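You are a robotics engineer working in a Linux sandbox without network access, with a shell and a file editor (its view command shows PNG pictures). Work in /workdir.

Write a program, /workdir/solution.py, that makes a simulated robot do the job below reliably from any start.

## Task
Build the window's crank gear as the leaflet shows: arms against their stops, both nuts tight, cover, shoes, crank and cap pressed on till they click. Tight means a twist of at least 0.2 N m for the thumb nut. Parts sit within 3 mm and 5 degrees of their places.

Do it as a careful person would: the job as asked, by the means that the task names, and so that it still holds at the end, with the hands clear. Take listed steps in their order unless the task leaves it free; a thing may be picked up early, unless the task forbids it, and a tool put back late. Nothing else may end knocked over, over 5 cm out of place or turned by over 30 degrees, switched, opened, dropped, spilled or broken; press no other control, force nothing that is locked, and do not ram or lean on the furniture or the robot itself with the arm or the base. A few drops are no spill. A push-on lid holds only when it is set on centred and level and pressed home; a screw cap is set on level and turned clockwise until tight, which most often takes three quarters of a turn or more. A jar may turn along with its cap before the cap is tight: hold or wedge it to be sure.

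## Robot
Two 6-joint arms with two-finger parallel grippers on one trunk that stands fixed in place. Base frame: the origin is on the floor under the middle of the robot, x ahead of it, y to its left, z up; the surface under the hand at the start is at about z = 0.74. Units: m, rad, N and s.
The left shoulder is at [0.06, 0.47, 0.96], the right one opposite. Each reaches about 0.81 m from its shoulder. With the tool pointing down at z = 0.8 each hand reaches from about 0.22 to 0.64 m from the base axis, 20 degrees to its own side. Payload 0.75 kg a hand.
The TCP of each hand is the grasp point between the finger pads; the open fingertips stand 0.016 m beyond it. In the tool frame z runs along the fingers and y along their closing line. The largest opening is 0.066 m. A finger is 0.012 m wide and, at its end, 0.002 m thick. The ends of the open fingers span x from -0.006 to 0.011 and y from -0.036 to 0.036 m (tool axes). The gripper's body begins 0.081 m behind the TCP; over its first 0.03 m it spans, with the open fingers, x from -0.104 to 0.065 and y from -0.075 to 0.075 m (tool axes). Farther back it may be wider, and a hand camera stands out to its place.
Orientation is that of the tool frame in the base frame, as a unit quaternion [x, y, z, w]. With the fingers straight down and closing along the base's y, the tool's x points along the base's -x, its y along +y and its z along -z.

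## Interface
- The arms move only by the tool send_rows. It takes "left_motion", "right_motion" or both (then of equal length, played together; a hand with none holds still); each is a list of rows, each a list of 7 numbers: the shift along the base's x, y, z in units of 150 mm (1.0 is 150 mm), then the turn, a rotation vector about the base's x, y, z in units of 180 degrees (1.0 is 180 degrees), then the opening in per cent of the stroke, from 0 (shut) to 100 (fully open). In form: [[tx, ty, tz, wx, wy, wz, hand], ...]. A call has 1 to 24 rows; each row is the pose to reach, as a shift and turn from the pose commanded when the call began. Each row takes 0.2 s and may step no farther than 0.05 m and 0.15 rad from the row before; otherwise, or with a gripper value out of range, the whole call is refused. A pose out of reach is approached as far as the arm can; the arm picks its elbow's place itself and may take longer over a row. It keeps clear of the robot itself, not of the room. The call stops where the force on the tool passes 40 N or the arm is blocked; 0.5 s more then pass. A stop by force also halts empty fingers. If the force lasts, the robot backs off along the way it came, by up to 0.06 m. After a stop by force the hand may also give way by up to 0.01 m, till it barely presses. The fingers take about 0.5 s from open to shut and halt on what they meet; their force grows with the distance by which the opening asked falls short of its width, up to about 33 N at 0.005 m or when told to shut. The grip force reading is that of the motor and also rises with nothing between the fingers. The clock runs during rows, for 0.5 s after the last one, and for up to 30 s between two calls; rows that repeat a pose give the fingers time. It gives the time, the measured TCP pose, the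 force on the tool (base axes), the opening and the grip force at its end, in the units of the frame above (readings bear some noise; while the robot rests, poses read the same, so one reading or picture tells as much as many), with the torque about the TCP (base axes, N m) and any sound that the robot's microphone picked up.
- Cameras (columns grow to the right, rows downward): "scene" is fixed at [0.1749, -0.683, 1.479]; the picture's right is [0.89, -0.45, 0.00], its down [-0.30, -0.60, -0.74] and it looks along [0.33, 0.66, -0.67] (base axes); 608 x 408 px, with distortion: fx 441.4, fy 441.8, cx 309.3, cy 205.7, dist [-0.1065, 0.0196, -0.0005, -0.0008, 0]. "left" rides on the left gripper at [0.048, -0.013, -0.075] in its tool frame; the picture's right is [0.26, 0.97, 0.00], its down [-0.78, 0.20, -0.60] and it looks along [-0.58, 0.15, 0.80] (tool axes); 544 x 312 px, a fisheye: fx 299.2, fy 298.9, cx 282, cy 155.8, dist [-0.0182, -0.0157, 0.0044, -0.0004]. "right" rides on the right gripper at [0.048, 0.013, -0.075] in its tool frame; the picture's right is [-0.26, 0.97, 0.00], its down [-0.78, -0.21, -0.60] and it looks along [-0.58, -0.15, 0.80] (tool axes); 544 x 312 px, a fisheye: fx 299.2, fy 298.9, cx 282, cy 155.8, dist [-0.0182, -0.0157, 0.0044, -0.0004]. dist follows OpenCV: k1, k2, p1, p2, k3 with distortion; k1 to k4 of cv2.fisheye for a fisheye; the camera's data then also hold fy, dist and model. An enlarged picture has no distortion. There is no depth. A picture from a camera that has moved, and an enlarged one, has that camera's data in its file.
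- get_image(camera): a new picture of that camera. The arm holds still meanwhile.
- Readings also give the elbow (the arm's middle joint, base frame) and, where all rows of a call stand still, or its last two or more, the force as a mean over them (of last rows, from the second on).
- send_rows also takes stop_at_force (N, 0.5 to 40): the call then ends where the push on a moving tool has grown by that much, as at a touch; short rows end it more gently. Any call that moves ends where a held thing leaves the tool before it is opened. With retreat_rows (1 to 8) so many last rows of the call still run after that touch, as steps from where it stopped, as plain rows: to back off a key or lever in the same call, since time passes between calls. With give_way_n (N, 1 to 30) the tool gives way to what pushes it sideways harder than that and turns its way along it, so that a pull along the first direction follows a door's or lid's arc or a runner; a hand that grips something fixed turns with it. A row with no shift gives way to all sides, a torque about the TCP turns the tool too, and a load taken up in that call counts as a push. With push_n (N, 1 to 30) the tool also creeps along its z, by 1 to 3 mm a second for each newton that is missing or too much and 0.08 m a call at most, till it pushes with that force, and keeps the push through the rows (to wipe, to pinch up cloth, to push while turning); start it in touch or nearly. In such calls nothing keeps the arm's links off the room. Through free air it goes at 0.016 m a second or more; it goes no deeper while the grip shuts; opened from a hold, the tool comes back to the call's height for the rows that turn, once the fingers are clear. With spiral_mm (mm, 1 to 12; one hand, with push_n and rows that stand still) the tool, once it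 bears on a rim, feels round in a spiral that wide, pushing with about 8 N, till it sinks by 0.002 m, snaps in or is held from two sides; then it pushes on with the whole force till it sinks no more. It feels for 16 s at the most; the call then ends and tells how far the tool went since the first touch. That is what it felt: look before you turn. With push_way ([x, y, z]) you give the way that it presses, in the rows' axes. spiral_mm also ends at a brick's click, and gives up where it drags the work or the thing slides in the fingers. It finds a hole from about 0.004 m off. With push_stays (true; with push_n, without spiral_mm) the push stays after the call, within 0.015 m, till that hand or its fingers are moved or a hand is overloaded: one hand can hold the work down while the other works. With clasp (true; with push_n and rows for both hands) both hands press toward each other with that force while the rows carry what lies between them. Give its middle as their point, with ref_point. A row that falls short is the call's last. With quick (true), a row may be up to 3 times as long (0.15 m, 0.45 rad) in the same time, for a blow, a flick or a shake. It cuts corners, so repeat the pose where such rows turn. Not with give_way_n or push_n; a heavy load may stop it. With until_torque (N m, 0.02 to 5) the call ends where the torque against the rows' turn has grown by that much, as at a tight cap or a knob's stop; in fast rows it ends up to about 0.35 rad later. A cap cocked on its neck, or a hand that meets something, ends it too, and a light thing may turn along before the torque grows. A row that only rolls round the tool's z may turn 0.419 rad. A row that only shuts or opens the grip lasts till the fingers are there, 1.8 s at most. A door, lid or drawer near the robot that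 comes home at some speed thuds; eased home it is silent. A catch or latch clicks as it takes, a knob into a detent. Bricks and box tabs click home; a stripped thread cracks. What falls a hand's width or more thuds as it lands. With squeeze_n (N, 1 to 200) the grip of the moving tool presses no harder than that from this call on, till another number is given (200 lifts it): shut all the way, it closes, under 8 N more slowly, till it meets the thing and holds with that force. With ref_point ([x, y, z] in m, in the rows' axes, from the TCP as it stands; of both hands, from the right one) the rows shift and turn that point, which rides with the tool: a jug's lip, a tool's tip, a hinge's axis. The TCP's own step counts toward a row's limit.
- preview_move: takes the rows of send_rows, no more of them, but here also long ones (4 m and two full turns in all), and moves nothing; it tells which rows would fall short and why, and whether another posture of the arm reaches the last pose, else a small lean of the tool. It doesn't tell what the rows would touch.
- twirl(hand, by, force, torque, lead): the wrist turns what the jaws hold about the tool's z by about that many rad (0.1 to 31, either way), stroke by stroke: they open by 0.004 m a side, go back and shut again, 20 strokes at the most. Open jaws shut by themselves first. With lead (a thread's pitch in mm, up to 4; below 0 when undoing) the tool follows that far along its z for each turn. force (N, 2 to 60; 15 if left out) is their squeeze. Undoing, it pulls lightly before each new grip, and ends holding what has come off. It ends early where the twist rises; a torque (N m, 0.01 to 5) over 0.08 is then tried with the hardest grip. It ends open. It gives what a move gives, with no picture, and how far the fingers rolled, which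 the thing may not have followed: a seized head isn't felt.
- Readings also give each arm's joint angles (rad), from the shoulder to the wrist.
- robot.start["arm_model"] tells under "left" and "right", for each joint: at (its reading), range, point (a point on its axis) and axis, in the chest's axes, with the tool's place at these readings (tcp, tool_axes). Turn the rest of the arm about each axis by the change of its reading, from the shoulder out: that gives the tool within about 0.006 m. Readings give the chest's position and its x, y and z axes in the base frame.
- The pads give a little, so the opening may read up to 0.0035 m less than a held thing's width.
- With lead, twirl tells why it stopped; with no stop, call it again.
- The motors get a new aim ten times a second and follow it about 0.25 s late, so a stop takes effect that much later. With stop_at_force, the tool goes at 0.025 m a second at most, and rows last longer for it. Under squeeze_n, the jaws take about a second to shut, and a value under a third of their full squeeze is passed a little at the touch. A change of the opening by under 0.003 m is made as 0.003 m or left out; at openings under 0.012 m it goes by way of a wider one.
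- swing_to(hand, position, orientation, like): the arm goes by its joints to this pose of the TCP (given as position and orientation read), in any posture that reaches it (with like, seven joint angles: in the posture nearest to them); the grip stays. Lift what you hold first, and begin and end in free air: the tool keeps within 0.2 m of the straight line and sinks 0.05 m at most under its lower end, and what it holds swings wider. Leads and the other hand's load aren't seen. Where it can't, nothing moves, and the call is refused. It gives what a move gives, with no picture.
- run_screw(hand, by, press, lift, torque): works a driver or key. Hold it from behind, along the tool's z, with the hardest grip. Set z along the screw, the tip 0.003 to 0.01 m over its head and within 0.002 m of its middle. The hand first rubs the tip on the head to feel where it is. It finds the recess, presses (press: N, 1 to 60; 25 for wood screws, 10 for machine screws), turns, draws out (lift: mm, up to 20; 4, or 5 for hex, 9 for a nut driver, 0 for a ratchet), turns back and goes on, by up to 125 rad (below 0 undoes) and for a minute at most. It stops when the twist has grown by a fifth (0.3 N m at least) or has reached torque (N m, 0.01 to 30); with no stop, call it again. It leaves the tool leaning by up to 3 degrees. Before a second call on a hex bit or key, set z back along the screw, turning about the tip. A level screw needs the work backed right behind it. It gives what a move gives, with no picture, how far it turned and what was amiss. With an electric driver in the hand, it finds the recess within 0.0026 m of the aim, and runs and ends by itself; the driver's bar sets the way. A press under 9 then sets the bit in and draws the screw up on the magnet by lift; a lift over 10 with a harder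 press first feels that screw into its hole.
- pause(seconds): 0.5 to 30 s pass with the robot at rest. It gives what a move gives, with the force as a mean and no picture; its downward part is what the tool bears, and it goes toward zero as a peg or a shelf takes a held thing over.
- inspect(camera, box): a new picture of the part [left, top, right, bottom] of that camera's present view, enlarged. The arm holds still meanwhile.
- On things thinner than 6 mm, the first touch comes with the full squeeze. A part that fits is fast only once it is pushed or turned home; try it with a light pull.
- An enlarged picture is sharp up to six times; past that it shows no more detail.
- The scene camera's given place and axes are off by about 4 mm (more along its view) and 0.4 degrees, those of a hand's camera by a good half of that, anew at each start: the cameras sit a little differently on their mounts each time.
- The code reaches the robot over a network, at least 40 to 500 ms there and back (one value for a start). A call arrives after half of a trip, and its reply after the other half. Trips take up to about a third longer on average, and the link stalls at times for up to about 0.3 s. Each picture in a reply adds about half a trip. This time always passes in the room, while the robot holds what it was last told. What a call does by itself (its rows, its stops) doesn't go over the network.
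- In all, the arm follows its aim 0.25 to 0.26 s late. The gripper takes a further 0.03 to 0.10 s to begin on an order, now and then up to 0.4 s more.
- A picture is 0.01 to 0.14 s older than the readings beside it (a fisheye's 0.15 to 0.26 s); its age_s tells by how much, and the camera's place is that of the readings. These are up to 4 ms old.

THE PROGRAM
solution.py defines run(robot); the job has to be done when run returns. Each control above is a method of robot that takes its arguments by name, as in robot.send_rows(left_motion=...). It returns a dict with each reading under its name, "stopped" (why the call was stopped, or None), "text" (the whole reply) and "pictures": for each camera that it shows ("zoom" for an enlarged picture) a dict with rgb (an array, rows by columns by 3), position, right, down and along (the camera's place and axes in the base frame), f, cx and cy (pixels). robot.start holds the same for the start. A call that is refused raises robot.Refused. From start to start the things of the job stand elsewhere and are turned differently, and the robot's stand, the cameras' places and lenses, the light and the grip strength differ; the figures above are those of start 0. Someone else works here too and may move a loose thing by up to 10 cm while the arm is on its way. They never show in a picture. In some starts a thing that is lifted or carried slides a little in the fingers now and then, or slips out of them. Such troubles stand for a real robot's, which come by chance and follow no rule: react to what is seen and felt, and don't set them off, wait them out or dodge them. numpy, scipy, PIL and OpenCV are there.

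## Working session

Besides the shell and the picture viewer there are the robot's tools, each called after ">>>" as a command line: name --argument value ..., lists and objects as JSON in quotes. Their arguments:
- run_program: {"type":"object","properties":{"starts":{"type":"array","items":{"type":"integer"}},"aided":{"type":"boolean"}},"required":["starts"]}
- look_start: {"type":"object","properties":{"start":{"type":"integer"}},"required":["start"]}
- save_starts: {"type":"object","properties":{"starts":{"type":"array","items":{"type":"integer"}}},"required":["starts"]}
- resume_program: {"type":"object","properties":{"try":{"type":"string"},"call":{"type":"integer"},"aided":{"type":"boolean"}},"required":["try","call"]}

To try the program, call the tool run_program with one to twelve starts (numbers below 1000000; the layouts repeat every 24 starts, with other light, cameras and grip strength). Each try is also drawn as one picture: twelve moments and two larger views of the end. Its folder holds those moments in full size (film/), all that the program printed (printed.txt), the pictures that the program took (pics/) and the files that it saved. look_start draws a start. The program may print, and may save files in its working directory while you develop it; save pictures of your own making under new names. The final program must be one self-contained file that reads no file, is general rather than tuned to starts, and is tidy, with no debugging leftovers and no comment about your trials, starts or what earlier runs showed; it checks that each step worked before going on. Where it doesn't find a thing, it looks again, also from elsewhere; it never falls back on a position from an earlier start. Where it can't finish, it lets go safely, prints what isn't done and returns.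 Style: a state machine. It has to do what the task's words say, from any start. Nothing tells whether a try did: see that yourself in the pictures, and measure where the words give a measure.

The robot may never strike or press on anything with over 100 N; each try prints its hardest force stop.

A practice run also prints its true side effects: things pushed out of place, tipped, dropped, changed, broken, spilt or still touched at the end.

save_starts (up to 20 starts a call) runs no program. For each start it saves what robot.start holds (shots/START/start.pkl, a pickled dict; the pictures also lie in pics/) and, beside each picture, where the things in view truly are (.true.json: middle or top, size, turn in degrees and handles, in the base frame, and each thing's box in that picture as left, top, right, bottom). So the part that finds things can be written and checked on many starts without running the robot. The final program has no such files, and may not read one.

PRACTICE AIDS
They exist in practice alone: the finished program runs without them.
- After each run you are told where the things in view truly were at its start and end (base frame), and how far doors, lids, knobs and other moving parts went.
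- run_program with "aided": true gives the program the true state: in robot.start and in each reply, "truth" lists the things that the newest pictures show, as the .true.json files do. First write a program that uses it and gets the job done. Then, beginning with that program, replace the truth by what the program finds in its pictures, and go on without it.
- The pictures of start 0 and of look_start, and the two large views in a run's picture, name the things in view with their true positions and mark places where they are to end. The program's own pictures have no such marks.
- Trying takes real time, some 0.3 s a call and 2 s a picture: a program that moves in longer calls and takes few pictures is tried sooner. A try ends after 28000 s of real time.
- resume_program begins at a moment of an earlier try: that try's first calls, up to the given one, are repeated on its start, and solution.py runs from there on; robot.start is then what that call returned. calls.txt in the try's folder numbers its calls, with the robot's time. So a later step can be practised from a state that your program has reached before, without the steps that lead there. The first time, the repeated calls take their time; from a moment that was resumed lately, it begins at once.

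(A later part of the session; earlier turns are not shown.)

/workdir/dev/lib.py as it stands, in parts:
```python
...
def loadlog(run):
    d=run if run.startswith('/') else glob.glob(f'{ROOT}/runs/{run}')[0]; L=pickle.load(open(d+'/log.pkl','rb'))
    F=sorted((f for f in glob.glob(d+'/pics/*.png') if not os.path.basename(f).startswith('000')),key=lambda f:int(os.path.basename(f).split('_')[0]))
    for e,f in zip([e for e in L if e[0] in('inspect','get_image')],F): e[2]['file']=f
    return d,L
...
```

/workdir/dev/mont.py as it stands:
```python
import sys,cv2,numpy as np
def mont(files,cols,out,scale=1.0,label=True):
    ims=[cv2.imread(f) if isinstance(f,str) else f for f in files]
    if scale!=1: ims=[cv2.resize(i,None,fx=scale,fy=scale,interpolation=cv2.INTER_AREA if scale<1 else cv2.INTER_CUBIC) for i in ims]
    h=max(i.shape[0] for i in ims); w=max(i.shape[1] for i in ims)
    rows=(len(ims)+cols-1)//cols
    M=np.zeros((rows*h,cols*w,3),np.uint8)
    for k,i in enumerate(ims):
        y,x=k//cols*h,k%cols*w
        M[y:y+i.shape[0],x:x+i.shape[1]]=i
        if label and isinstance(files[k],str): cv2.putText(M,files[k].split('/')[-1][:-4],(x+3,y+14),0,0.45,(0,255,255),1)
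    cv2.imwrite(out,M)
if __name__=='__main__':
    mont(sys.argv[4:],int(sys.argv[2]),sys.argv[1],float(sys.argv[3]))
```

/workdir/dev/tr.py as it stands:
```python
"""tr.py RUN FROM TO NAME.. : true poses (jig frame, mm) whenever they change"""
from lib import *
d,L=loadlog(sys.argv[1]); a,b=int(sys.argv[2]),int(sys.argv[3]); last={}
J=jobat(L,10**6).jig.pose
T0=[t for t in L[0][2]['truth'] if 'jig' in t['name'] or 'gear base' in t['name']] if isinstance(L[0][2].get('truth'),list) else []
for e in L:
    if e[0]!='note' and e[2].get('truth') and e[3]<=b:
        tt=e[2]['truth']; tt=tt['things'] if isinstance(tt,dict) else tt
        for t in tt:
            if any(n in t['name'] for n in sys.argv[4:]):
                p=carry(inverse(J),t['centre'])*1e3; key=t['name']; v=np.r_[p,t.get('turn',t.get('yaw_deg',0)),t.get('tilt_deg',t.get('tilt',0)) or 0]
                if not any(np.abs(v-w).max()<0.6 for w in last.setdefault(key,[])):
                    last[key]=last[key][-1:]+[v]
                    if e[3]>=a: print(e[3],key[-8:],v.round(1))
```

```bash
cd /workdir; for s in 13 14 17; do echo == $s; awk '/BUILT/{f=1} f' runs/026_start$s/notes.txt | grep -v "sight\|take \|study" | cut -c1-130 | head -32; done; grep -h "press want" runs/026_start1[25]/notes.txt | cut -c1-110
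```

```text
== 13
1277 2462s BUILT 
1287 2476s landed miss=[1.6 -3.1 3.3]
1293 2486s landed miss=[0.2 -0.5 1.1]
1294 2488s closed width=[58.5] want=59.0m
1295 2490s PULL f=6 force=[1.1 0.7 -0.9] off=[-0.2 1.2 1.2 3.4 -0.9 -2.0] pops=0
1296 2492s PULL f=9 force=[-6.4 -5.0 -4.8] off=[-0.2 1.2 1.3 3.5 -0.9 -1.9] pops=0
1297 2494s event text=['heard: pop']
1297 2494s PULL f=12 force=[-5.0 -5.3 -4.3] off=[0.6 1.0 3.8 15.5 7.5 -9.3] pops=1
1300 @choose
1300 @secure
1310 2513s landed miss=[-0.3 -0.6 0.8]
1311 2515s closed width=[58.5] want=59.0m
1312 2517s press want=8 off=[0.2 -0.1 -0.2 -0.4 -3.9 -3.0] force=[-8.3 -5.4 12.2] clicks=0
1313 2519s press want=11 off=[0.4 0.1 -0.4 -0.7 -3.0 -3.2] force=[-0.6 -1.1 15.8] clicks=0
1314 2521s event text=['heard: snap']
1314 2521s press want=14 off=[0.1 0.0 -1.3 -4.3 -5.0 0.0] force=[4.9 2.6 19.0] clicks=1
1317 @choose
1317 @align
1319 2529s check score=0.64 twist=[0.4 0.1 -0.2 0.1 -8.3 -13.9] misfit=0.68
1319 2529s align kind=crank turn=4.3m seen=True
1319 @choose
1319 @align
1321 2532s check score=0.75 twist=[0.0 0.2 -0.1 -1.3 -3.2 1.5] misfit=0.44
1321 2532s align kind=shoe turn=-11.6m seen=True
1321 @choose
1321 @align
1323 2535s check score=0.77 twist=[-0.0 -0.1 -0.1 2.1 -2.6 0.9] misfit=0.41
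1323 2535s align kind=shoe turn=0.9m seen=True
1323 @choose
1323 @finish
1325 @report
== 14
1117 2650s BUILT 
1127 2668s landed miss=[-0.5 -1.3 1.6]
1128 2670s closed width=[58.6] want=59.0m
1129 2672s PULL f=6 force=[-1.8 -2.0 -0.7] off=[-0.6 0.3 1.5 1.8 -0.0 2.2] pops=0
1130 2674s PULL f=9 force=[-9.2 -7.0 -6.5] off=[-0.7 0.3 1.6 1.7 0.1 2.4] pops=0
1131 2676s PULL f=12 force=[-4.0 -4.4 -7.3] off=[-0.8 0.3 1.8 1.5 0.8 2.9] pops=0
1132 2678s event text=['heard: pop']
1132 2678s PULL f=15 force=[-2.5 -5.3 -4.7] off=[0.5 0.8 4.5 18.0 9.6 -7.5] pops=1
1135 @choose
1135 @secure
1145 2700s landed miss=[-0.1 0.7 2.1]
1151 2712s landed miss=[0.6 -1.4 2.6]
1157 2724s landed miss=[1.9 -2.6 5.6]
1163 2735s landed miss=[0.4 -0.4 0.7]
1164 2737s closed width=[58.6] want=59.0m
1165 2740s press want=8 off=[-0.2 0.4 -0.3 3.0 -1.0 -6.4] force=[4.4 3.8 11.3] clicks=0
1166 2742s press want=11 off=[-0.5 0.1 -0.9 -0.1 -4.2 -5.4] force=[8.1 5.8 14.1] clicks=0
1167 2744s press want=14 off=[-0.6 -0.1 -1.0 0.0 -5.9 -4.7] force=[0.3 -0.1 16.4] clicks=0
1168 2746s event text=['heard: snap']
1168 2746s press want=17 off=[0.1 0.1 -1.8 -0.4 -7.1 -4.3] force=[-0.2 1.3 16.8] clicks=1
1171 @choose
1171 @align
1173 2755s check score=0.69 twist=[0.4 0.1 -0.1 0.6 -1.2 -20.6] misfit=0.32
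1173 2755s align kind=crank turn=24.0m seen=True
1173 @choose
1173 @align
1175 2758s check score=0.75 twist=[0.0 0.1 -0.2 2.5 -2.6 5.8] misfit=0.16
1175 2758s align kind=shoe turn=-12.9m seen=True
1185 2775s landed miss=[-1.7 -0.3 0.5]
1190 2784s landed miss=[-0.1 -0.1 -1.4]
1191 2786s closed width=[16.6] want=18.0m
1193 2791s swing turn=-22.1m left=1.4m
== 17
1224 2415s BUILT 
1233 2429s landed miss=[-0.1 -2.8 8.3]
1239 2440s landed miss=[-0.4 -0.5 -0.1]
1240 2442s closed width=[58.2] want=59.0m
1241 2444s PULL f=6 force=[-2.1 1.4 -1.8] off=[0.2 -0.0 -1.4 2.3 3.5 -3.7] pops=0
1242 2446s PULL f=9 force=[-0.5 1.1 -4.4] off=[0.3 -0.1 -1.5 -2.9 5.7 -2.6] pops=0
1243 2448s event text=['heard: pop']
1243 2448s PULL f=12 force=[-2.3 4.2 -4.6] off=[0.4 -0.7 0.9 -8.8 9.1 0.2] pops=1
1246 @choose
1246 @secure
1256 2469s landed miss=[0.9 -0.0 2.4]
1261 2478s landed miss=[-1.1 -3.3 7.9]
1267 2488s landed miss=[-1.1 -0.9 0.1]
1268 2490s closed width=[58.4] want=59.0m
1269 2493s press want=8 off=[0.7 -0.2 0.1 -5.0 7.6 6.6] force=[3.2 -0.3 14.9] clicks=0
1270 2495s press want=11 off=[0.4 -0.1 0.2 -4.9 0.0 9.1] force=[1.4 1.1 17.6] clicks=0
1271 2496s press want=14 off=[0.2 -0.2 0.3 -2.5 0.1 6.3] force=[-4.8 5.1 18.8] clicks=0
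1272 2498s event text=['heard: snap']
1272 2498s press want=17 off=[0.8 0.4 -1.2 -1.3 -0.6 9.6] force=[2.6 -0.3 20.4] clicks=1
1275 @choose
1275 @align
1277 2506s check score=0.60 twist=[0.3 -0.2 -0.2 4.7 14.9 3.1] misfit=0.18
1277 2506s align kind=crank turn=6.3m seen=True
1277 @choose
1277 @align
1279 2509s check score=0.73 twist=[0.0 0.1 -0.1 0.1 -3.9 1.3] misfit=0.36
1279 2509s align kind=shoe turn=-0.0m seen=True
1279 @choose
1279 @align
1281 2513s check score=0.76 twist=[0.0 -0.0 -0.1 1.6 -3.9 -2.0] misfit=0.57
1281 2513s align kind=shoe turn=10.5m seen=True
1281 @choose
867 1868s press want=8 off=[-1.2 0.8 -0.6 -2.6 -4.2 2.2] force=[-5.1 -3.6 10.7] clicks=0
868 1870s press want=11 off=[-1.3 0.6 -0.5 -4.3 -4.9 3.4] force=[-1.3 -0.1 14.8] clicks=0
869 1872s press want=14 off=[-1.4 0.6 -0.7 -7.4 -8.8 7.0] force=[0.2 -0.6 19.5] clicks=0
870 1874s press want=17 off=[-1.1 1.0 -1.4 -13.1 -9.8 12.4] force=[-4.1 -3.1 19.9] clicks=1
935 1998s press want=8 off=[0.1 -0.0 -0.2 2.0 -1.4 -5.0] force=[-3.5 3.3 11.8] clicks=0
936 2000s press want=11 off=[0.1 0.1 -1.1 2.6 -1.7 -6.6] force=[3.3 -1.5 17.0] clicks=1
977 2080s press want=8 off=[-0.1 -0.1 0.1 3.7 -7.5 -4.2] force=[0.2 -1.2 11.7] clicks=0
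978 2081s press want=11 off=[-0.2 -0.6 -1.1 -2.6 -1.7 3.3] force=[1.2 -0.9 15.2] clicks=1
1038 2216s press want=8 off=[0.1 -0.3 -0.4 -3.5 -5.3 -1.8] force=[2.7 -3.8 12.6] clicks=0
1039 2218s press want=11 off=[0.1 -0.1 -0.5 -2.6 -4.5 -1.6] force=[2.1 -3.1 14.8] clicks=0
1040 2220s press want=14 off=[-0.0 0.4 -0.8 1.6 -0.8 -1.0] force=[-5.3 4.9 16.6] clicks=0
1041 2222s press want=16 off=[0.2 0.4 -0.9 2.7 -2.4 -1.7] force=[-1.8 1.1 19.6] clicks=0
1056 2246s press want=5 off=[1.6 0.3 -1.6 1.7 -2.8 -2.6] force=[4.8 -5.1 9.2] clicks=0
1057 2248s press want=10 off=[1.7 0.6 -1.9 -3.7 -4.6 -2.5] force=[4.4 -4.9 14.5] clicks=0
1058 2251s press want=15 off=[0.5 1.8 -2.1 0.6 0.6 2.4] force=[-2.9 3.5 19.5] clicks=0
1059 2253s press want=19 off=[0.6 1.9 -3.2 5.0 5.5 3.6] force=[-7.1 7.9 22.1] clicks=1
1098 2321s press want=8 off=[-0.2 -0.2 -1.2 0.0 -2.8 1.9] force=[0.3 -2.1 11.3] clicks=1
763 1731s press want=8 off=[1.0 -0.6 -3.1 1.1 -4.1 -3.1] force=[-2.2 -2.5 9.2] clicks=0
764 1734s press want=11 off=[1.2 -0.5 -3.4 -1.2 -4.2 -2.7] force=[-3.2 -3.3 13.9] clicks=0
765 1736s press want=14 off=[1.0 -0.5 -3.9 0.5 -9.4 -4.4] force=[7.3 5.3 17.5] clicks=0
766 1738s press want=17 off=[1.7 -0.3 -4.9 -1.3 -9.1 -4.6] force=[-3.4 -3.0 19.9] clicks=1
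834 1872s press want=8 off=[0.6 -0.2 -0.1 5.9 -4.6 -9.0] force=[-8.5 6.6 12.7] clicks=0
835 1874s press want=11 off=[0.4 0.1 -1.2 8.5 -6.8 -8.3] force=[-0.5 2.6 14.3] clicks=1
872 1948s press want=8 off=[-0.3 -0.2 -0.1 -0.2 -5.5 -3.4] force=[-4.4 -2.7 12.4] clicks=0
873 1950s press want=11 off=[-0.0 -0.2 -0.3 -1.6 -1.1 -5.7] force=[-0.1 0.0 15.1] clicks=0
874 1952s press want=14 off=[-0.4 -0.3 -1.4 -1.1 -0.4 -3.9] force=[2.2 2.4 19.2] clicks=1
967 2179s press want=8 off=[-0.4 0.1 -0.1 1.0 -1.7 1.7] force=[-5.7 5.8 12.4] clicks=0
968 2181s press want=11 off=[-0.4 0.1 -0.1 0.2 -0.6 1.8] force=[-0.1 0.7 14.4] clicks=0
969 2183s press want=14 off=[-0.1 0.0 -0.5 -0.4 0.3 1.5] force=[-4.9 6.9 18.6] clicks=0
970 2185s press want=16 off=[0.1 -0.1 -0.4 2.7 -0.8 3.1] force=[-4.0 4.9 20.4] clicks=0
985 2211s press want=5 off=[0.5 0.7 -0.7 -2.6 2.1 5.0] force=[-4.9 4.2 8.9] clicks=0
986 2213s press want=10 off=[1.2 0.8 -0.8 1.4 -0.7 3.5] force=[-5.1 5.1 14.2] clicks=0
987 2216s press want=15 off=[1.2 0.9 -1.0 1.5 -0.6 3.7] force=[-3.7 3.0 18.1] clicks=0
988 2218s press want=19 off=[0.5 1.5 -1.9 7.3 2.3 2.8] force=[-7.7 7.8 22.9] clicks=1
1025 2286s press want=8 off=[-0.4 0.6 -1.2 2.4 -1.3 -1.1] force=[-6.9 5.8 11.1] clicks=1
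```

```bash
cd /workdir; cat src/g_survey.py
```

```text
# ---------------------------------------------------------------- finding things on the table

BENCH = np.array([[0.2, -0.48], [0.8, 0.5]])


class Part:
    """A thing of the kit and where it was last seen; seat is set once it has been fitted.

    One that was found in a picture has a merit, and the place of the eye that saw it."""

    def __init__(self, kind, pose, merit=0.0, eye=None):
        self.kind, self.pose, self.merit, self.eye, self.seat = kind, pose, merit, eye, None

    @property
    def body(self):
        return self.kind.shape, self.pose

    @property
    def middle(self):
        return carry(self.pose, self.kind.shape.middle)

    @property
    def points(self):
        return carry(self.pose, self.kind.shape.sample)

    @property
    def cloud(self):
        return carry(self.pose, self.kind.shape.cloud)

    @property
    def rest(self):
        """The way of lying that is nearest to the part's pose."""
        ups = (self.pose @ self.kind.turns)[:, 2, :3]
        return max(self.kind.rests, key=lambda rest: (ups @ rest[2, :3]).max())

    @property
    def lookalikes(self):
        """The part's pose, and the one that is easily mistaken for it."""
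        middle = self.kind.shape.middle
        if self.kind in (COVER, PLATE):
            return [self.pose, self.pose @ frame(middle * [2, 2, 0], rot_z(np.pi))]
        if self.kind in (BUSHING, NUT, COLLAR, SHOE, CAP):
            return [self.pose, self.pose @ frame(2 * middle, rot_y(np.pi))]
        return [self.pose]

    def seen_at(self, pose):
        """Takes a pose from a picture, which tells the height less well than the table under the part does."""
        height = carry(pose, self.kind.shape.sample)[:, 2].min() - TABLE
        self.pose = raised(pose, -height * (height < 0.003))

    def doubt(self, shift, turn):
        """The covariance of the part's pose; its height and tilt are known where it lies on the table."""
        rest = self.rest
        height = self.middle[2] - TABLE - carry(rest, self.kind.shape.middle)[2]
        lies = abs(height) < 0.003 and (self.pose[2, :3] @ self.kind.turns[:, :3, :3] @ rest[2, :3]).max() > 0.997
        turn *= 0.04 / min(0.04, self.kind.shape.radius)
        height, tilt = (0.0012, 0.005) if lies else (0.003, max(0.05, turn))
        return level_doubt(shift, height, tilt, turn if self.kind.period_at(self.pose) else 1e-4)

    def resembles(self, other):
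        """Whether another part is of the same kind and lies nearly as this one does."""
        return (self.kind is other.kind and norm(self.middle - other.middle) < 0.008
                and ((self.pose @ self.kind.turns)[:, :3, :3] * other.pose[:3, :3]).sum((1, 2)).max() > 2.7)

    def overlaps(self, other):
        small, large = sorted((self, other), key=lambda part: part.kind.shape.radius)
        points = carry(inverse(large.pose) @ small.pose, thinned(small.kind.shape.cloud, 300))
        return (large.kind.shape.distance(points) < 0).mean() > 0.1


def level_doubt(shift, height, tilt, turn):
    return spreads(shift, shift, height, tilt, tilt, turn)


def colour_of(views, part):
    """The part's middle colour in the views that show it."""
    points = carry(part.pose, thinned(part.kind.shape.cloud, 400))
    found = []
    for view in views:
        pixels = view.project(points)
        found.append(sample(view.tones, pixels[None])[0][view.shows(pixels) & ~view.hidden(points, ())])
    found = np.vstack(found)
    return np.median(found, 0) if len(found) > 40 else None


def colour_misfit(views, part):
    """How unlike its kind's colour the part shows, in units of what light and shade can do."""
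    colour = colour_of(views, part)
    if colour is None:
        return np.inf
    ratio = np.log((colour + 12) / (part.kind.colour + 12))
    return np.hypot(norm(ratio - ratio.mean()) / 0.22, ratio.mean() / 0.45)


class Plan:
    """One level of the bench as seen from straight above, put together from views that share one eye."""

    CELL = 1 * MM

    def __init__(self, views, region, level=TABLE):
        self.views, self.low, self.level, self.eye = views, region[0], level, views[0].pose[:3, 3]
        x, y = (np.arange(a, b, self.CELL) for a, b in region.T)
        self.ground = ground = np.stack([*np.meshgrid(x, y), np.full((len(y), len(x)), level)], -1)
        image, inside = np.zeros(ground.shape, np.float32), np.zeros(ground.shape[:2])
        for view in views:
            pixels = view.project(ground)
            depth = np.minimum(pixels, view.size - 1 - pixels).min(-1)
            better = depth > inside
            image[better], inside[better] = sample(view.tones, pixels)[better], depth[better]
        shown = cv2.erode((inside > 0).astype(np.float32), np.ones((7, 7)))[..., None]
        self.grain = {1: grain_of(image, 1.0) * shown, 2: cv2.pyrDown(grain_of(image, 1.6) * shown)}

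    def flat(self, X):
        """Where points show on the level."""
        return self.eye[:2] + (X - self.eye)[:, :2] * (self.eye[2] - self.level) / (self.eye[2] - X[:, 2:])

    def erase(self, points):
        """Takes out the edges that these points account for."""
        spots = (self.flat(points) - self.low) / self.CELL
        for step, grain in self.grain.items():
            mask = np.zeros(grain.shape[:2], np.uint8)
            mask[tuple(np.clip((spots[:, ::-1] / step).round().astype(int), 0, np.array(mask.shape) - 1).T)] = 1
            grain[cv2.dilate(mask, np.ones((7 - 2 * step,) * 2)) > 0] = 0

    def stencil(self, shape, pose, cell):
        """The shape's edges as they would show in the plan, and the pixel of its origin."""
        eye = carry(inverse(pose), self.eye)
        P, T = shape.edges(eye)
        keep = thinned(np.arange(len(P)), 700)
        keep = keep[~shape.hides(P[keep], eye)]
        a, b = self.flat(carry(pose, P[keep])), self.flat(carry(pose, P[keep] + 1e-4 * T[keep]))
        spots = np.round((a - pose[:2, 3]) / cell).astype(int)
        corner = np.minimum(spots.min(0), 0)
        stencil = np.zeros((*(np.maximum(spots.max(0), 0) - corner + 1)[::-1], 2), np.float32)
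        stencil[tuple((spots - corner).T[::-1])] = -doubled(unit(b - a))
        return stencil / norm(stencil).sum(), -corner

    def candidates(self, kind, rest, room):
        """The places within the room where the edges of this kind, lying this way, lie best on the plan's."""
        shape, period, found = kind.shape, kind.period_at(rest), []
        slimness = (self.eye[2] - self.level) / carry(rest, shape.sample)[:, 2].max()
        if slimness < 1.7:
            return []
        step = 2 if shape.radius > 0.042 else 1
        grain, cell = self.grain[step], step * self.CELL
        yaws = np.arange(0, period, min(0.26, 0.008 / shape.radius)) if period else [0]
        cuts = [np.linspace(0, n, 1 + int(np.ceil(n / min(170, 7 * slimness)))).astype(int) for n in grain.shape[1::-1]]
        for (x0, x1), (y0, y1) in itertools.product(*(list(zip(c, c[1:])) for c in cuts)):
            centre = np.r_[self.low + cell * np.array([x0 + x1, y0 + y1]) / 2, self.level]
            free = room[::step, ::step][y0:y1, x0:x1]
            for yaw in yaws if free.any() and grain[y0:y1, x0:x1].any() else ():
                lying = frame(axes=rot_z(yaw)) @ rest
                stencil, (u, v) = self.stencil(shape, frame(centre) @ lying, cell)
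                size = x1 - x0 + stencil.shape[1] - 1, y1 - y0 + stencil.shape[0] - 1
                window = cv2.warpAffine(grain, np.float32([[1, 0, u - x0], [0, 1, v - y0]]), size, flags=cv2.INTER_NEAREST)
                score = cv2.matchTemplate(window, stencil, cv2.TM_CCORR) * free
                for i in peaks(score, 9)[:2 if period else 8]:
                    place = self.low + cell * np.array([x0 + i % (x1 - x0), y0 + i // (x1 - x0)])
                    found.append(Part(kind, frame([*place, self.level]) @ lying, score.flat[i]))
        return distinct(found, 80)


def distinct(parts, most):
    """The best of these parts, leaving out those that lie as a better one does."""
    kept = []
    for part in sorted(parts, key=lambda p: -p.merit):
        if not any(map(part.resembles, kept)):
            kept.append(part)
            if len(kept) == most:
                break
    return kept


def shown_share(views, part, others):
    """How much of a part the views show."""
    points = thinned(part.points, 80)
    return (np.any([view.shows(view.project(points)) for view in views], 0) & ~views[0].hidden(points, others)).mean()


def judged(views, part, others=()):
    """A candidate fitted to the views that show it, with a merit from its edges and its colour; or None."""
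    kind = part.kind
    views = [v for v in views if v.shows(v.project(part.middle), -0.5 * kind.shape.radius * v.scale_at(part.middle))]
    if not views or shown_share(views, part, others) < 0.3 or colour_misfit(views, part) > 4:
        return None
    fit = refine(views, kind.shape, part.pose, part.doubt(0.004, 0.1), others, widths=(6, 4, 2.5, 1.6, 1.1, 1))
    fitted = Part(kind, fit.pose, eye=views[0].pose[:3, 3])
    flaws = 0.03 * colour_misfit(views, fitted) ** 2 + 0.6 * max(0, 0.7 - shown_share(views, fitted, others))
    fitted.merit = 0.3 * part.merit + 0.35 * (fit.score + fit.poorest) - min(flaws, 1)
    fitted.seen_at(fit.pose)
    return fitted


def recognise(plan, kind, rests, lay=lambda part: [part], others=(), room=True):
    """The likeliest parts of a kind in the plan, best first; lay tells how a candidate could really lie."""
    found, room = [], np.broadcast_to(room, plan.ground.shape[:2])
    for rest in rests:
        laid = (part for candidate in plan.candidates(kind, rest, room) for part in lay(candidate))
        found += itertools.islice(filter(None, (judged(plan.views, part, others) for part in laid)), 15)
    return distinct(found, 6)
```

```bash
cd /workdir; for s in 18 21; do echo == $s; awk '/slipped/{f=1} f' runs/026_start$s/notes.txt | grep -v "@choose\|@verify\|@search" | cut -c1-170 | head -48; done; cd dev; python tr.py 026_start18 0 2000 "window arm" | tail -8; python tr.py 026_start21 0 2000 "window arm" | tail -22
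```

```text
== 18
171 334s SETBACK text=what the right hand held has slipped out
171 @recover
176 342s review kind=collar score=0.81 poorest=0.73 twist=[-0.1 0.6 -0.2 -0.7 1.1 0.0]
176 342s review kind=spacer ring score=0.27 poorest=0.25 twist=[3.6 3.6 0.3 -0.7 0.3 0.0]
176 342s scan found=[('spacer ring', 0.63), ('spacer ring', 0.57), ('spacer ring', 0.6)]
178 373s spot score=0.73 poorest=0.69 twist=[0.6 0.8 -0.7 0.6 -1.1 -0.0] misfit=0.79 ev=[92] flip=False
180 377s review kind=collar score=0.90 poorest=0.86 twist=[-0.1 -0.7 -0.5 0.9 -0.7 -0.0]
180 377s review kind=thumb nut score=0.88 poorest=0.86 twist=[0.0 -0.9 0.1 0.8 0.1 -0.0]
180 377s review kind=shoe score=0.70 poorest=0.66 twist=[-1.1 0.5 -1.0 1.5 -0.5 0.0]
180 377s scan found=[]
182 389s review kind=collar score=0.86 poorest=0.79 twist=[-0.3 -0.2 -0.5 -0.2 -0.4 -0.0]
182 389s review kind=thumb nut score=0.84 poorest=0.74 twist=[-0.0 0.8 -0.7 1.4 0.0 -0.0]
182 389s review kind=spacer ring score=0.70 poorest=0.59 twist=[-0.5 -1.7 -1.1 1.9 1.3 0.0]
182 389s scan found=[]
182 @survey
195 404s survey n=16
197 418s review kind=top plate score=0.85 poorest=0.83 twist=[-1.0 -2.7 -0.5 -2.9 -1.2 2.1]
197 418s review kind=crank score=0.71 poorest=0.56 twist=[0.5 -0.4 -0.7 -1.9 -2.8 3.3]
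197 418s review kind=cap score=0.65 poorest=0.56 twist=[0.3 -0.4 0.2 -0.6 -1.1 0.0]
197 418s scan found=[]
199 426s review kind=crank score=0.72 poorest=0.68 twist=[-0.9 0.7 -1.1 2.1 7.0 -3.2]
199 426s scan found=[]
201 436s review kind=spindle score=0.62 poorest=0.60 twist=[-6.8 -2.3 -0.5 0.2 3.4 3.1]
201 436s scan found=[]
203 445s review kind=cover score=0.87 poorest=0.86 twist=[-0.5 -0.9 -0.5 -1.8 0.0 1.5]
203 445s review kind=thumb nut score=0.79 poorest=0.74 twist=[-1.1 -1.5 -0.2 -1.6 0.7 0.0]
203 445s review kind=thumb nut score=0.80 poorest=0.74 twist=[-1.2 -0.9 -0.1 -0.4 0.1 0.0]
203 445s review kind=cap score=0.68 poorest=0.57 twist=[0.1 0.7 -0.1 0.6 -0.7 0.0]
203 445s scan found=[]
205 455s review kind=thumb nut score=0.73 poorest=0.65 twist=[0.1 0.6 0.1 0.3 -1.1 -0.0]
205 455s review kind=collar score=0.88 poorest=0.87 twist=[-0.1 -0.7 -1.1 -0.7 -0.6 -0.0]
205 455s scan found=[]
207 466s review kind=collar score=0.87 poorest=0.84 twist=[0.7 0.8 -1.3 -0.0 -0.8 -0.0]
207 466s scan found=[('toothed arm', 0.3)]
212 487s review kind=cover score=0.86 poorest=0.75 twist=[0.1 1.3 0.1 -1.9 1.7 -1.0]
212 487s review kind=toothed arm score=0.86 poorest=0.83 twist=[-0.6 -0.3 -0.5 -0.3 1.3 -2.3]
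212 487s review kind=thumb nut score=0.87 poorest=0.86 twist=[0.0 0.4 0.8 -0.1 0.4 -0.0]
212 487s review kind=spacer ring score=0.76 poorest=0.66 twist=[-0.4 1.5 -0.8 0.6 -0.2 -0.0]
212 487s scan found=[]
214 497s review kind=collar score=0.82 poorest=0.75 twist=[-0.1 0.7 -0.7 0.1 0.1 0.0]
214 497s review kind=thumb nut score=0.92 poorest=0.87 twist=[1.1 0.2 0.0 1.6 -0.0 -0.0]
214 497s review kind=shoe score=0.64 poorest=0.64 twist=[0.0 -0.5 -3.3 -0.8 -1.1 -0.0]
214 497s scan found=[('toothed arm', 0.33)]
216 508s review kind=collar score=0.89 poorest=0.88 twist=[-0.5 -1.6 -0.4 1.2 -0.4 0.0]
216 508s scan found=[]
218 518s review kind=toothed arm score=0.86 poorest=0.84 twist=[0.7 0.1 -0.1 -0.8 0.0 0.7]
218 518s scan found=[('toothed arm', 0.31)]
220 526s review kind=shoe score=0.84 poorest=0.81 twist=[0.6 -0.1 -0.8 0.6 -1.2 0.0]
== 21
213 413s SETBACK text=what the left hand held has slipped out
213 @recover
218 421s review kind=collar score=0.84 poorest=0.81 twist=[0.6 2.1 -0.9 -0.5 -0.4 -0.0]
218 421s review kind=thumb nut score=0.82 poorest=0.79 twist=[0.1 1.7 -1.0 -0.7 0.7 -0.0]
218 421s review kind=thumb nut score=0.60 poorest=0.52 twist=[4.5 7.3 -0.5 0.1 -1.1 0.0]
218 421s review kind=cap score=0.79 poorest=0.69 twist=[-0.3 0.9 -1.1 1.8 1.5 -0.0]
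218 421s scan found=[('toothed arm', 0.54)]
220 434s spot score=0.64 poorest=0.62 twist=[0.3 -0.1 1.1 -0.6 -24.3 4.5] misfit=0.71 ev=[143] flip=False
220 @pick
220 @look
225 454s spot score=0.45 poorest=0.37 twist=[7.0 -3.1 2.5 -32.2 35.4 38.3] misfit=1.17 ev=[50] flip=False
225 454s SETBACK text=the toothed arm is not where it was
225 @recover
229 459s review kind=collar score=0.85 poorest=0.80 twist=[0.1 -0.7 0.5 0.8 0.8 0.0]
229 459s review kind=thumb nut score=0.84 poorest=0.83 twist=[0.8 -0.7 0.2 1.0 0.4 -0.0]
229 459s review kind=thumb nut score=0.50 poorest=0.38 twist=[5.5 -6.2 2.2 -0.1 -0.3 0.0]
229 459s review kind=cap score=0.78 poorest=0.63 twist=[1.5 0.1 -0.3 0.4 -0.5 -0.0]
229 459s scan found=[('toothed arm', 0.44)]
231 472s review kind=collar score=0.90 poorest=0.90 twist=[0.1 0.3 -0.3 1.2 0.1 0.0]
231 472s review kind=thumb nut score=0.89 poorest=0.85 twist=[-0.4 -0.4 0.2 1.7 -0.4 -0.0]
231 472s review kind=thumb nut score=0.40 poorest=0.32 twist=[3.0 -5.4 -1.2 -0.7 -0.4 0.0]
231 472s review kind=cap score=0.66 poorest=0.53 twist=[-0.7 -0.0 -1.7 -1.5 0.4 0.0]
231 472s scan found=[]
233 506s review kind=cover score=0.93 poorest=0.90 twist=[0.6 -0.5 -0.3 3.8 -0.6 4.6]
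233 506s review kind=thumb nut score=0.84 poorest=0.82 twist=[0.5 0.6 -0.8 0.3 -1.8 0.0]
233 506s review kind=cap score=0.75 poorest=0.53 twist=[0.4 -0.5 -1.0 -0.7 -0.9 0.0]
233 506s scan found=[('thumb nut', 0.3)]
233 @survey
249 543s survey n=15
251 561s review kind=top plate score=0.87 poorest=0.86 twist=[0.4 2.7 -0.0 5.0 -1.8 -4.4]
251 561s review kind=crank score=0.78 poorest=0.65 twist=[2.3 2.6 -0.9 -4.7 0.4 -3.7]
251 561s scan found=[]
253 588s review kind=spindle score=0.75 poorest=0.71 twist=[-1.1 0.9 -0.7 -1.1 -0.6 -7.6]
253 588s scan found=[]
255 614s review kind=spindle score=0.75 poorest=0.70 twist=[0.2 0.7 0.6 3.3 1.7 7.4]
255 614s scan found=[('toothed arm', 0.32)]
257 634s review kind=top plate score=0.88 poorest=0.87 twist=[0.5 0.1 0.6 2.1 6.8 2.4]
257 634s review kind=cover score=0.87 poorest=0.73 twist=[-0.6 0.3 0.4 -0.5 -0.4 -3.8]
257 634s review kind=collar score=0.93 poorest=0.91 twist=[0.5 -0.4 -0.1 -0.8 -0.3 -0.0]
257 634s review kind=thumb nut score=0.88 poorest=0.84 twist=[-0.4 0.6 0.6 -0.1 0.6 -0.0]
257 634s review kind=cap score=0.79 poorest=0.71 twist=[-0.0 -1.5 -0.8 2.0 0.1 -0.0]
257 634s scan found=[]
259 667s scan found=[('toothed arm', 0.38), ('toothed arm', 0.36)]
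261 699s review kind=spindle score=0.68 poorest=0.64 twist=[0.6 -0.9 0.6 8.4 0.1 -5.3]
261 699s scan found=[('toothed arm', 0.37)]
263 733s review kind=cover score=0.94 poorest=0.88 twist=[-0.2 0.5 -0.4 -0.6 0.9 0.1]
263 733s review kind=toothed arm score=0.71 poorest=0.68 twist=[-0.1 1.2 0.1 0.1 1.1 -5.1]
263 733s scan found=[('thumb nut', 0.31)]
246 ndow arm [130.2 -79.5  10.    0.  169. ]
247 ndow arm [70.1  4.5 40.   0.   0. ]
248 ndow arm [70.1  3.5 34.   0.   0. ]
248 ndow arm [130.2 -79.5  10.    0.  169. ]
249 ndow arm [70.1  3.5 31.   0.   0. ]
250 ndow arm [70.1  3.5 30.   0.   0. ]
250 ndow arm [130.2 -79.5  10.    0.  169. ]
253 ndow arm [71.1  3.5 30.   0.   0. ]
402 ndow arm [ 22.6 -90.2  13.    0.   22. ]
403 ndow arm [-81.6   0.5  54.    0.    1. ]
404 ndow arm [-81.6   0.5  55.    0.    1. ]
405 ndow arm [ 22.6 -90.2  13.    0.   22. ]
405 ndow arm [-76.6  -2.5  56.    0.    1. ]
406 ndow arm [-79.6  -1.5  46.    0.    1. ]
407 ndow arm [ 22.6 -90.2  13.    0.   22. ]
407 ndow arm [-79.6  -0.5  44.    0.    1. ]
408 ndow arm [-79.6  -1.5  41.    0.    0. ]
409 ndow arm [ 22.6 -90.2  13.    0.   22. ]
409 ndow arm [-79.6  -0.5  41.    0.    1. ]
410 ndow arm [-79.6   0.5  40.    0.    1. ]
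411 ndow arm [ 22.6 -90.2  13.    0.   22. ]
411 ndow arm [-79.6  -0.5  37.    0.    1. ]
412 ndow arm [-77.6   1.5  36.    0.    1. ]
413 ndow arm [ 22.6 -90.2  13.    0.   22. ]
413 ndow arm [-77.6   1.5  34.    0.    1. ]
414 ndow arm [-77.6   1.5  31.    0.    1. ]
415 ndow arm [ 22.6 -90.2  13.    0.   22. ]
417 ndow arm [-77.6  -0.5  30.    0.    1. ]
419 ndow arm [-77.6  -0.5  30.    0.    0. ]
420 ndow arm [ 22.6 -90.2  13.    0.   22. ]
```

```bash
cd /workdir/dev; cat see.py | head -30; python tr.py 026_start18 150 180 "window arm" | grep -v "  6\. " | tail -14; echo; python tr.py 026_start21 195 400 "window arm" | uniq -f1 | tail -32;  awk '$1>=150 && $1<=171' ../runs/026_start18/notes.txt | cut -c1-150;  awk '$1>=195 && $1<=213' ../runs/026_start21/notes.txt | cut -c1-150; python see.py 026_start18 176 180 182 207 s=1.5 c=2 raw=1
```

```text
"""see.py RUN call[:tag] ...  -> /tmp/m.png ; options s=scale w=width h=height raw=1 c=cols"""
from lib import *
KN={k.name:k for k in KINDS+[JIG]}
def picfiles(d,L):
    return {e[3]:e for e in L if e[0] in('inspect','get_image') and 'file' in e[2]}
def noteview(d,L,n,P=None):
    P=P or picfiles(d,L); v=logview(d,P[n['call']]); v.pose=n['cam']; v.q=n['q']
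    e=P[n['call']]; side=e[1]['camera']
    w=[x[2][side+'_gripper_width'] for x in L if x[0] in('send_rows','swing_to','pause','start') and x[3]<=n['call']][-1] if side!='scene' else 0
    v.blockers=[(finger_shape(w),T) for T in n['blockers']]; v.width=w; return v
if __name__=='__main__':
    o=dict(a.split('=') for a in sys.argv[2:] if '=' in a); d,L=loadlog(sys.argv[1]); P=picfiles(d,L); ims=[]
    s=float(o.get('s',3)); w=int(o.get('w',400)); h=int(o.get('h',330)); c=int(o.get('c',3))
    for a in [a for a in sys.argv[2:] if '=' not in a]:
        call,_,tag=a.partition(':'); N=[e for e in L if e[0]=='note' and e[1].get('call')==int(call) and e[2].startswith(tag)]
        n=N[0][1]; v=noteview(d,L,n,P); items=[(KN[k].shape,T) for k,T in n['items']]
        mid=carry(items[0][1],items[0][0].middle if 'o' not in o else np.zeros(3)) if items else None
        for it in ([[],items] if o.get('raw')=='2' else [[]] if o.get('raw') else [items]):
            im=draw(v,it,s,(mid,w,h) if w else None); cv2.putText(im,f'{call} {N[0][2]}',(3,14),0,.5,(0,255,255),1); ims.append(im)
    while len(ims)%c: ims.append(ims[0]*0)
    cv2.imwrite('/tmp/m.png',np.vstack([np.hstack(ims[i:i+c]) for i in range(0,len(ims),c)]))
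168 ndow arm [ 198.2 -143.4   26.     0.     0. ]
170 ndow arm [130.2 -79.5  10.    0.  169. ]

299 ndow arm [ 22.6 -90.2  13.    0.   22. ]
299 ndow arm [ 189.7 -101.7   34.     0.     1. ]
300 ndow arm [ 190.7 -102.7   24.     0.     1. ]
301 ndow arm [ 22.6 -90.2  13.    0.   22. ]
301 ndow arm [ 190.7 -102.7   20.     0.     1. ]
302 ndow arm [ 190.7 -102.7   16.     0.     1. ]
303 ndow arm [ 22.6 -90.2  13.    0.   22. ]
303 ndow arm [ 190.7 -102.7   12.     0.     1. ]
304 ndow arm [ 190.7 -102.7    9.     0.     1. ]
305 ndow arm [ 22.6 -90.2  13.    0.   22. ]
305 ndow arm [ 190.7 -101.7    7.     0.     0. ]
306 ndow arm [ 190.7 -101.7    6.     0.     0. ]
307 ndow arm [ 22.6 -90.2  13.    0.   22. ]
307 ndow arm [189.7 -99.7   6.    0.    0. ]
308 ndow arm [189.7 -99.7   7.    0.    0. ]
309 ndow arm [ 22.6 -90.2  13.    0.   22. ]
309 ndow arm [ 189.7 -102.7    6.     0.     0. ]
364 ndow arm [ 189.7 -101.7    6.     0.     0. ]
365 ndow arm [ 22.6 -90.2  13.    0.   22. ]
365 ndow arm [ 189.7 -102.7   25.     0.     0. ]
367 ndow arm [  88.9 -185.    23.     0.     1. ]
368 ndow arm [ 22.6 -90.2  13.    0.   22. ]
368 ndow arm [  88.9 -184.    22.     0.     1. ]
370 ndow arm [  85.9 -180.    18.     0.     1. ]
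371 ndow arm [ 22.6 -90.2  13.    0.   22. ]
371 ndow arm [  88.9 -181.    11.     0.     0. ]
372 ndow arm [  88.9 -181.    10.     0.     0. ]
373 ndow arm [ 22.6 -90.2  13.    0.   22. ]
373 ndow arm [  89.9 -182.     7.     0.     0. ]
374 ndow arm [  89.9 -182.     6.     0.     0. ]
375 ndow arm [ 22.6 -90.2  13.    0.   22. ]
399 ndow arm [  87.9 -185.    20.     0.     1. ]
151 @choose
151 @check
152 294s sight score=0.79 twist=[0.1 -0.3 0.4 0.7 0.3 0.4] count=419
152 294s check score=0.52 twist=[-0.1 0.1 1.1 -7.4 3.5 0.0] misfit=0.48
152 @choose
152 @pick
152 @look
156 310s spot score=0.67 poorest=0.63 twist=[0.1 0.8 0.5 1.2 -1.3 -1.5] misfit=0.55 ev=[162] flip=False
156 310s review kind=toothed arm score=0.81 poorest=0.80 twist=[0.6 1.3 -0.5 1.2 -1.7 2.4]
156 310s review kind=shoe score=0.81 poorest=0.80 twist=[0.2 1.0 0.1 -0.3 -2.6 0.0]
156 310s review kind=spacer ring score=0.81 poorest=0.80 twist=[1.1 1.6 -0.3 0.6 0.1 0.0]
156 310s ===== kind=toothed arm moves=[('right', 1.4)] lean=17.06
156 @fetch
159 316s take score=0.88 twist=[0.4 -0.2 -0.1 0.3 -0.9 2.3] swell=-0.1m
161 318s take score=0.77 twist=[0.1 0.4 -1.0 0.5 -2.4 3.2] swell=-1.0m
166 326s take score=0.75 twist=[0.0 0.2 -0.6 -1.4 -1.1 1.5] swell=-0.5m
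166 326s landed miss=[0.9 0.9 0.3]
167 327s closed width=[7.6] want=8.0m
169 329s study score=0.69 twist=[0.3 0.0 0.2 -4.3 0.3 5.0] lscore=0.69 width=[7.6]
169 @fit
170 333s event text=['stopped in row 9 (right hand): the held thing left the tool; the commanded pose is now the measured one']
171 334s SETBACK text=what the right hand held has slipped out
171 @recover
198 389s spot score=0.67 poorest=0.63 twist=[-1.5 0.3 -0.4 -1.8 -1.4 -4.1] misfit=0.31 ev=[159] flip=False
198 389s review kind=cover score=0.76 poorest=0.68 twist=[-0.1 1.1 -0.3 0.9 2.9 -4.0]
198 389s review kind=toothed arm score=0.77 poorest=0.74 twist=[-1.4 0.3 0.2 -0.4 -0.6 -3.0]
198 389s review kind=thumb nut score=0.87 poorest=0.85 twist=[-1.3 1.1 0.6 -0.7 0.8 -0.0]
198 389s ===== kind=toothed arm moves=[('left', 5.4)] lean=35.09
198 @fetch
201 396s take score=0.81 twist=[0.1 -1.3 -0.6 3.3 -1.2 -0.7] swell=-1.3m
203 398s take score=0.74 twist=[0.2 -0.1 -0.1 0.0 -1.1 -3.8] swell=-0.1m
208 405s take score=0.64 twist=[0.3 0.0 0.0 1.4 -0.4 -2.7] swell=0.0m
208 405s landed miss=[0.3 -0.7 -0.4]
209 406s closed width=[7.2] want=8.0m
211 408s study score=0.62 twist=[-0.3 -0.6 0.9 -6.4 12.4 13.7] lscore=0.63 width=[7.2]
211 @fit
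212 412s event text=['stopped in row 8 (left hand): the held thing left the tool; the commanded pose is now the measured one']
213 413s SETBACK text=what the left hand held has slipped out
213 @recover
```

View /tmp/m.png

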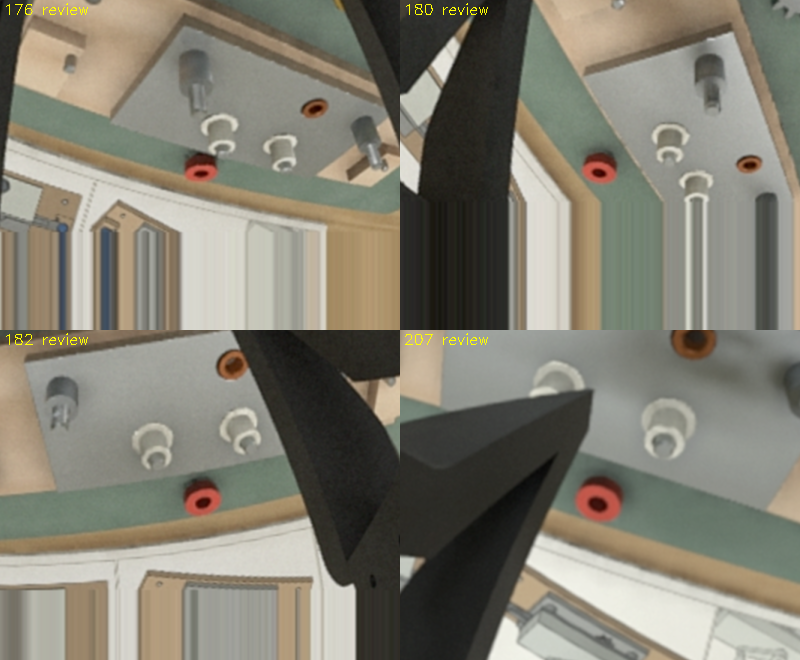

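```bash
cd /workdir/dev; cat > a_tmp.py <<'E'
from lib import *
ims=[]
for run,calls in (('026_start18',(176,180)),('026_start21',(218,220,225,231))):
    d,L=loadlog(run); P={e[3]:e for e in L if e[0] in('inspect','get_image') and 'file' in e[2]}
    for c in calls:
        im=cv2.resize(cv2.imread(P[c][2]['file']),None,fx=1.4,fy=1.4,interpolation=cv2.INTER_CUBIC); cv2.putText(im,f'{run[-2:]} {c}',(3,14),0,.5,(0,255,255),1); ims.append(im)
cv2.imwrite('/tmp/m.png',np.vstack([np.hstack(ims[i:i+2]) for i in range(0,6,2)]))
E
python a_tmp.py
```

```text
(no output)
```

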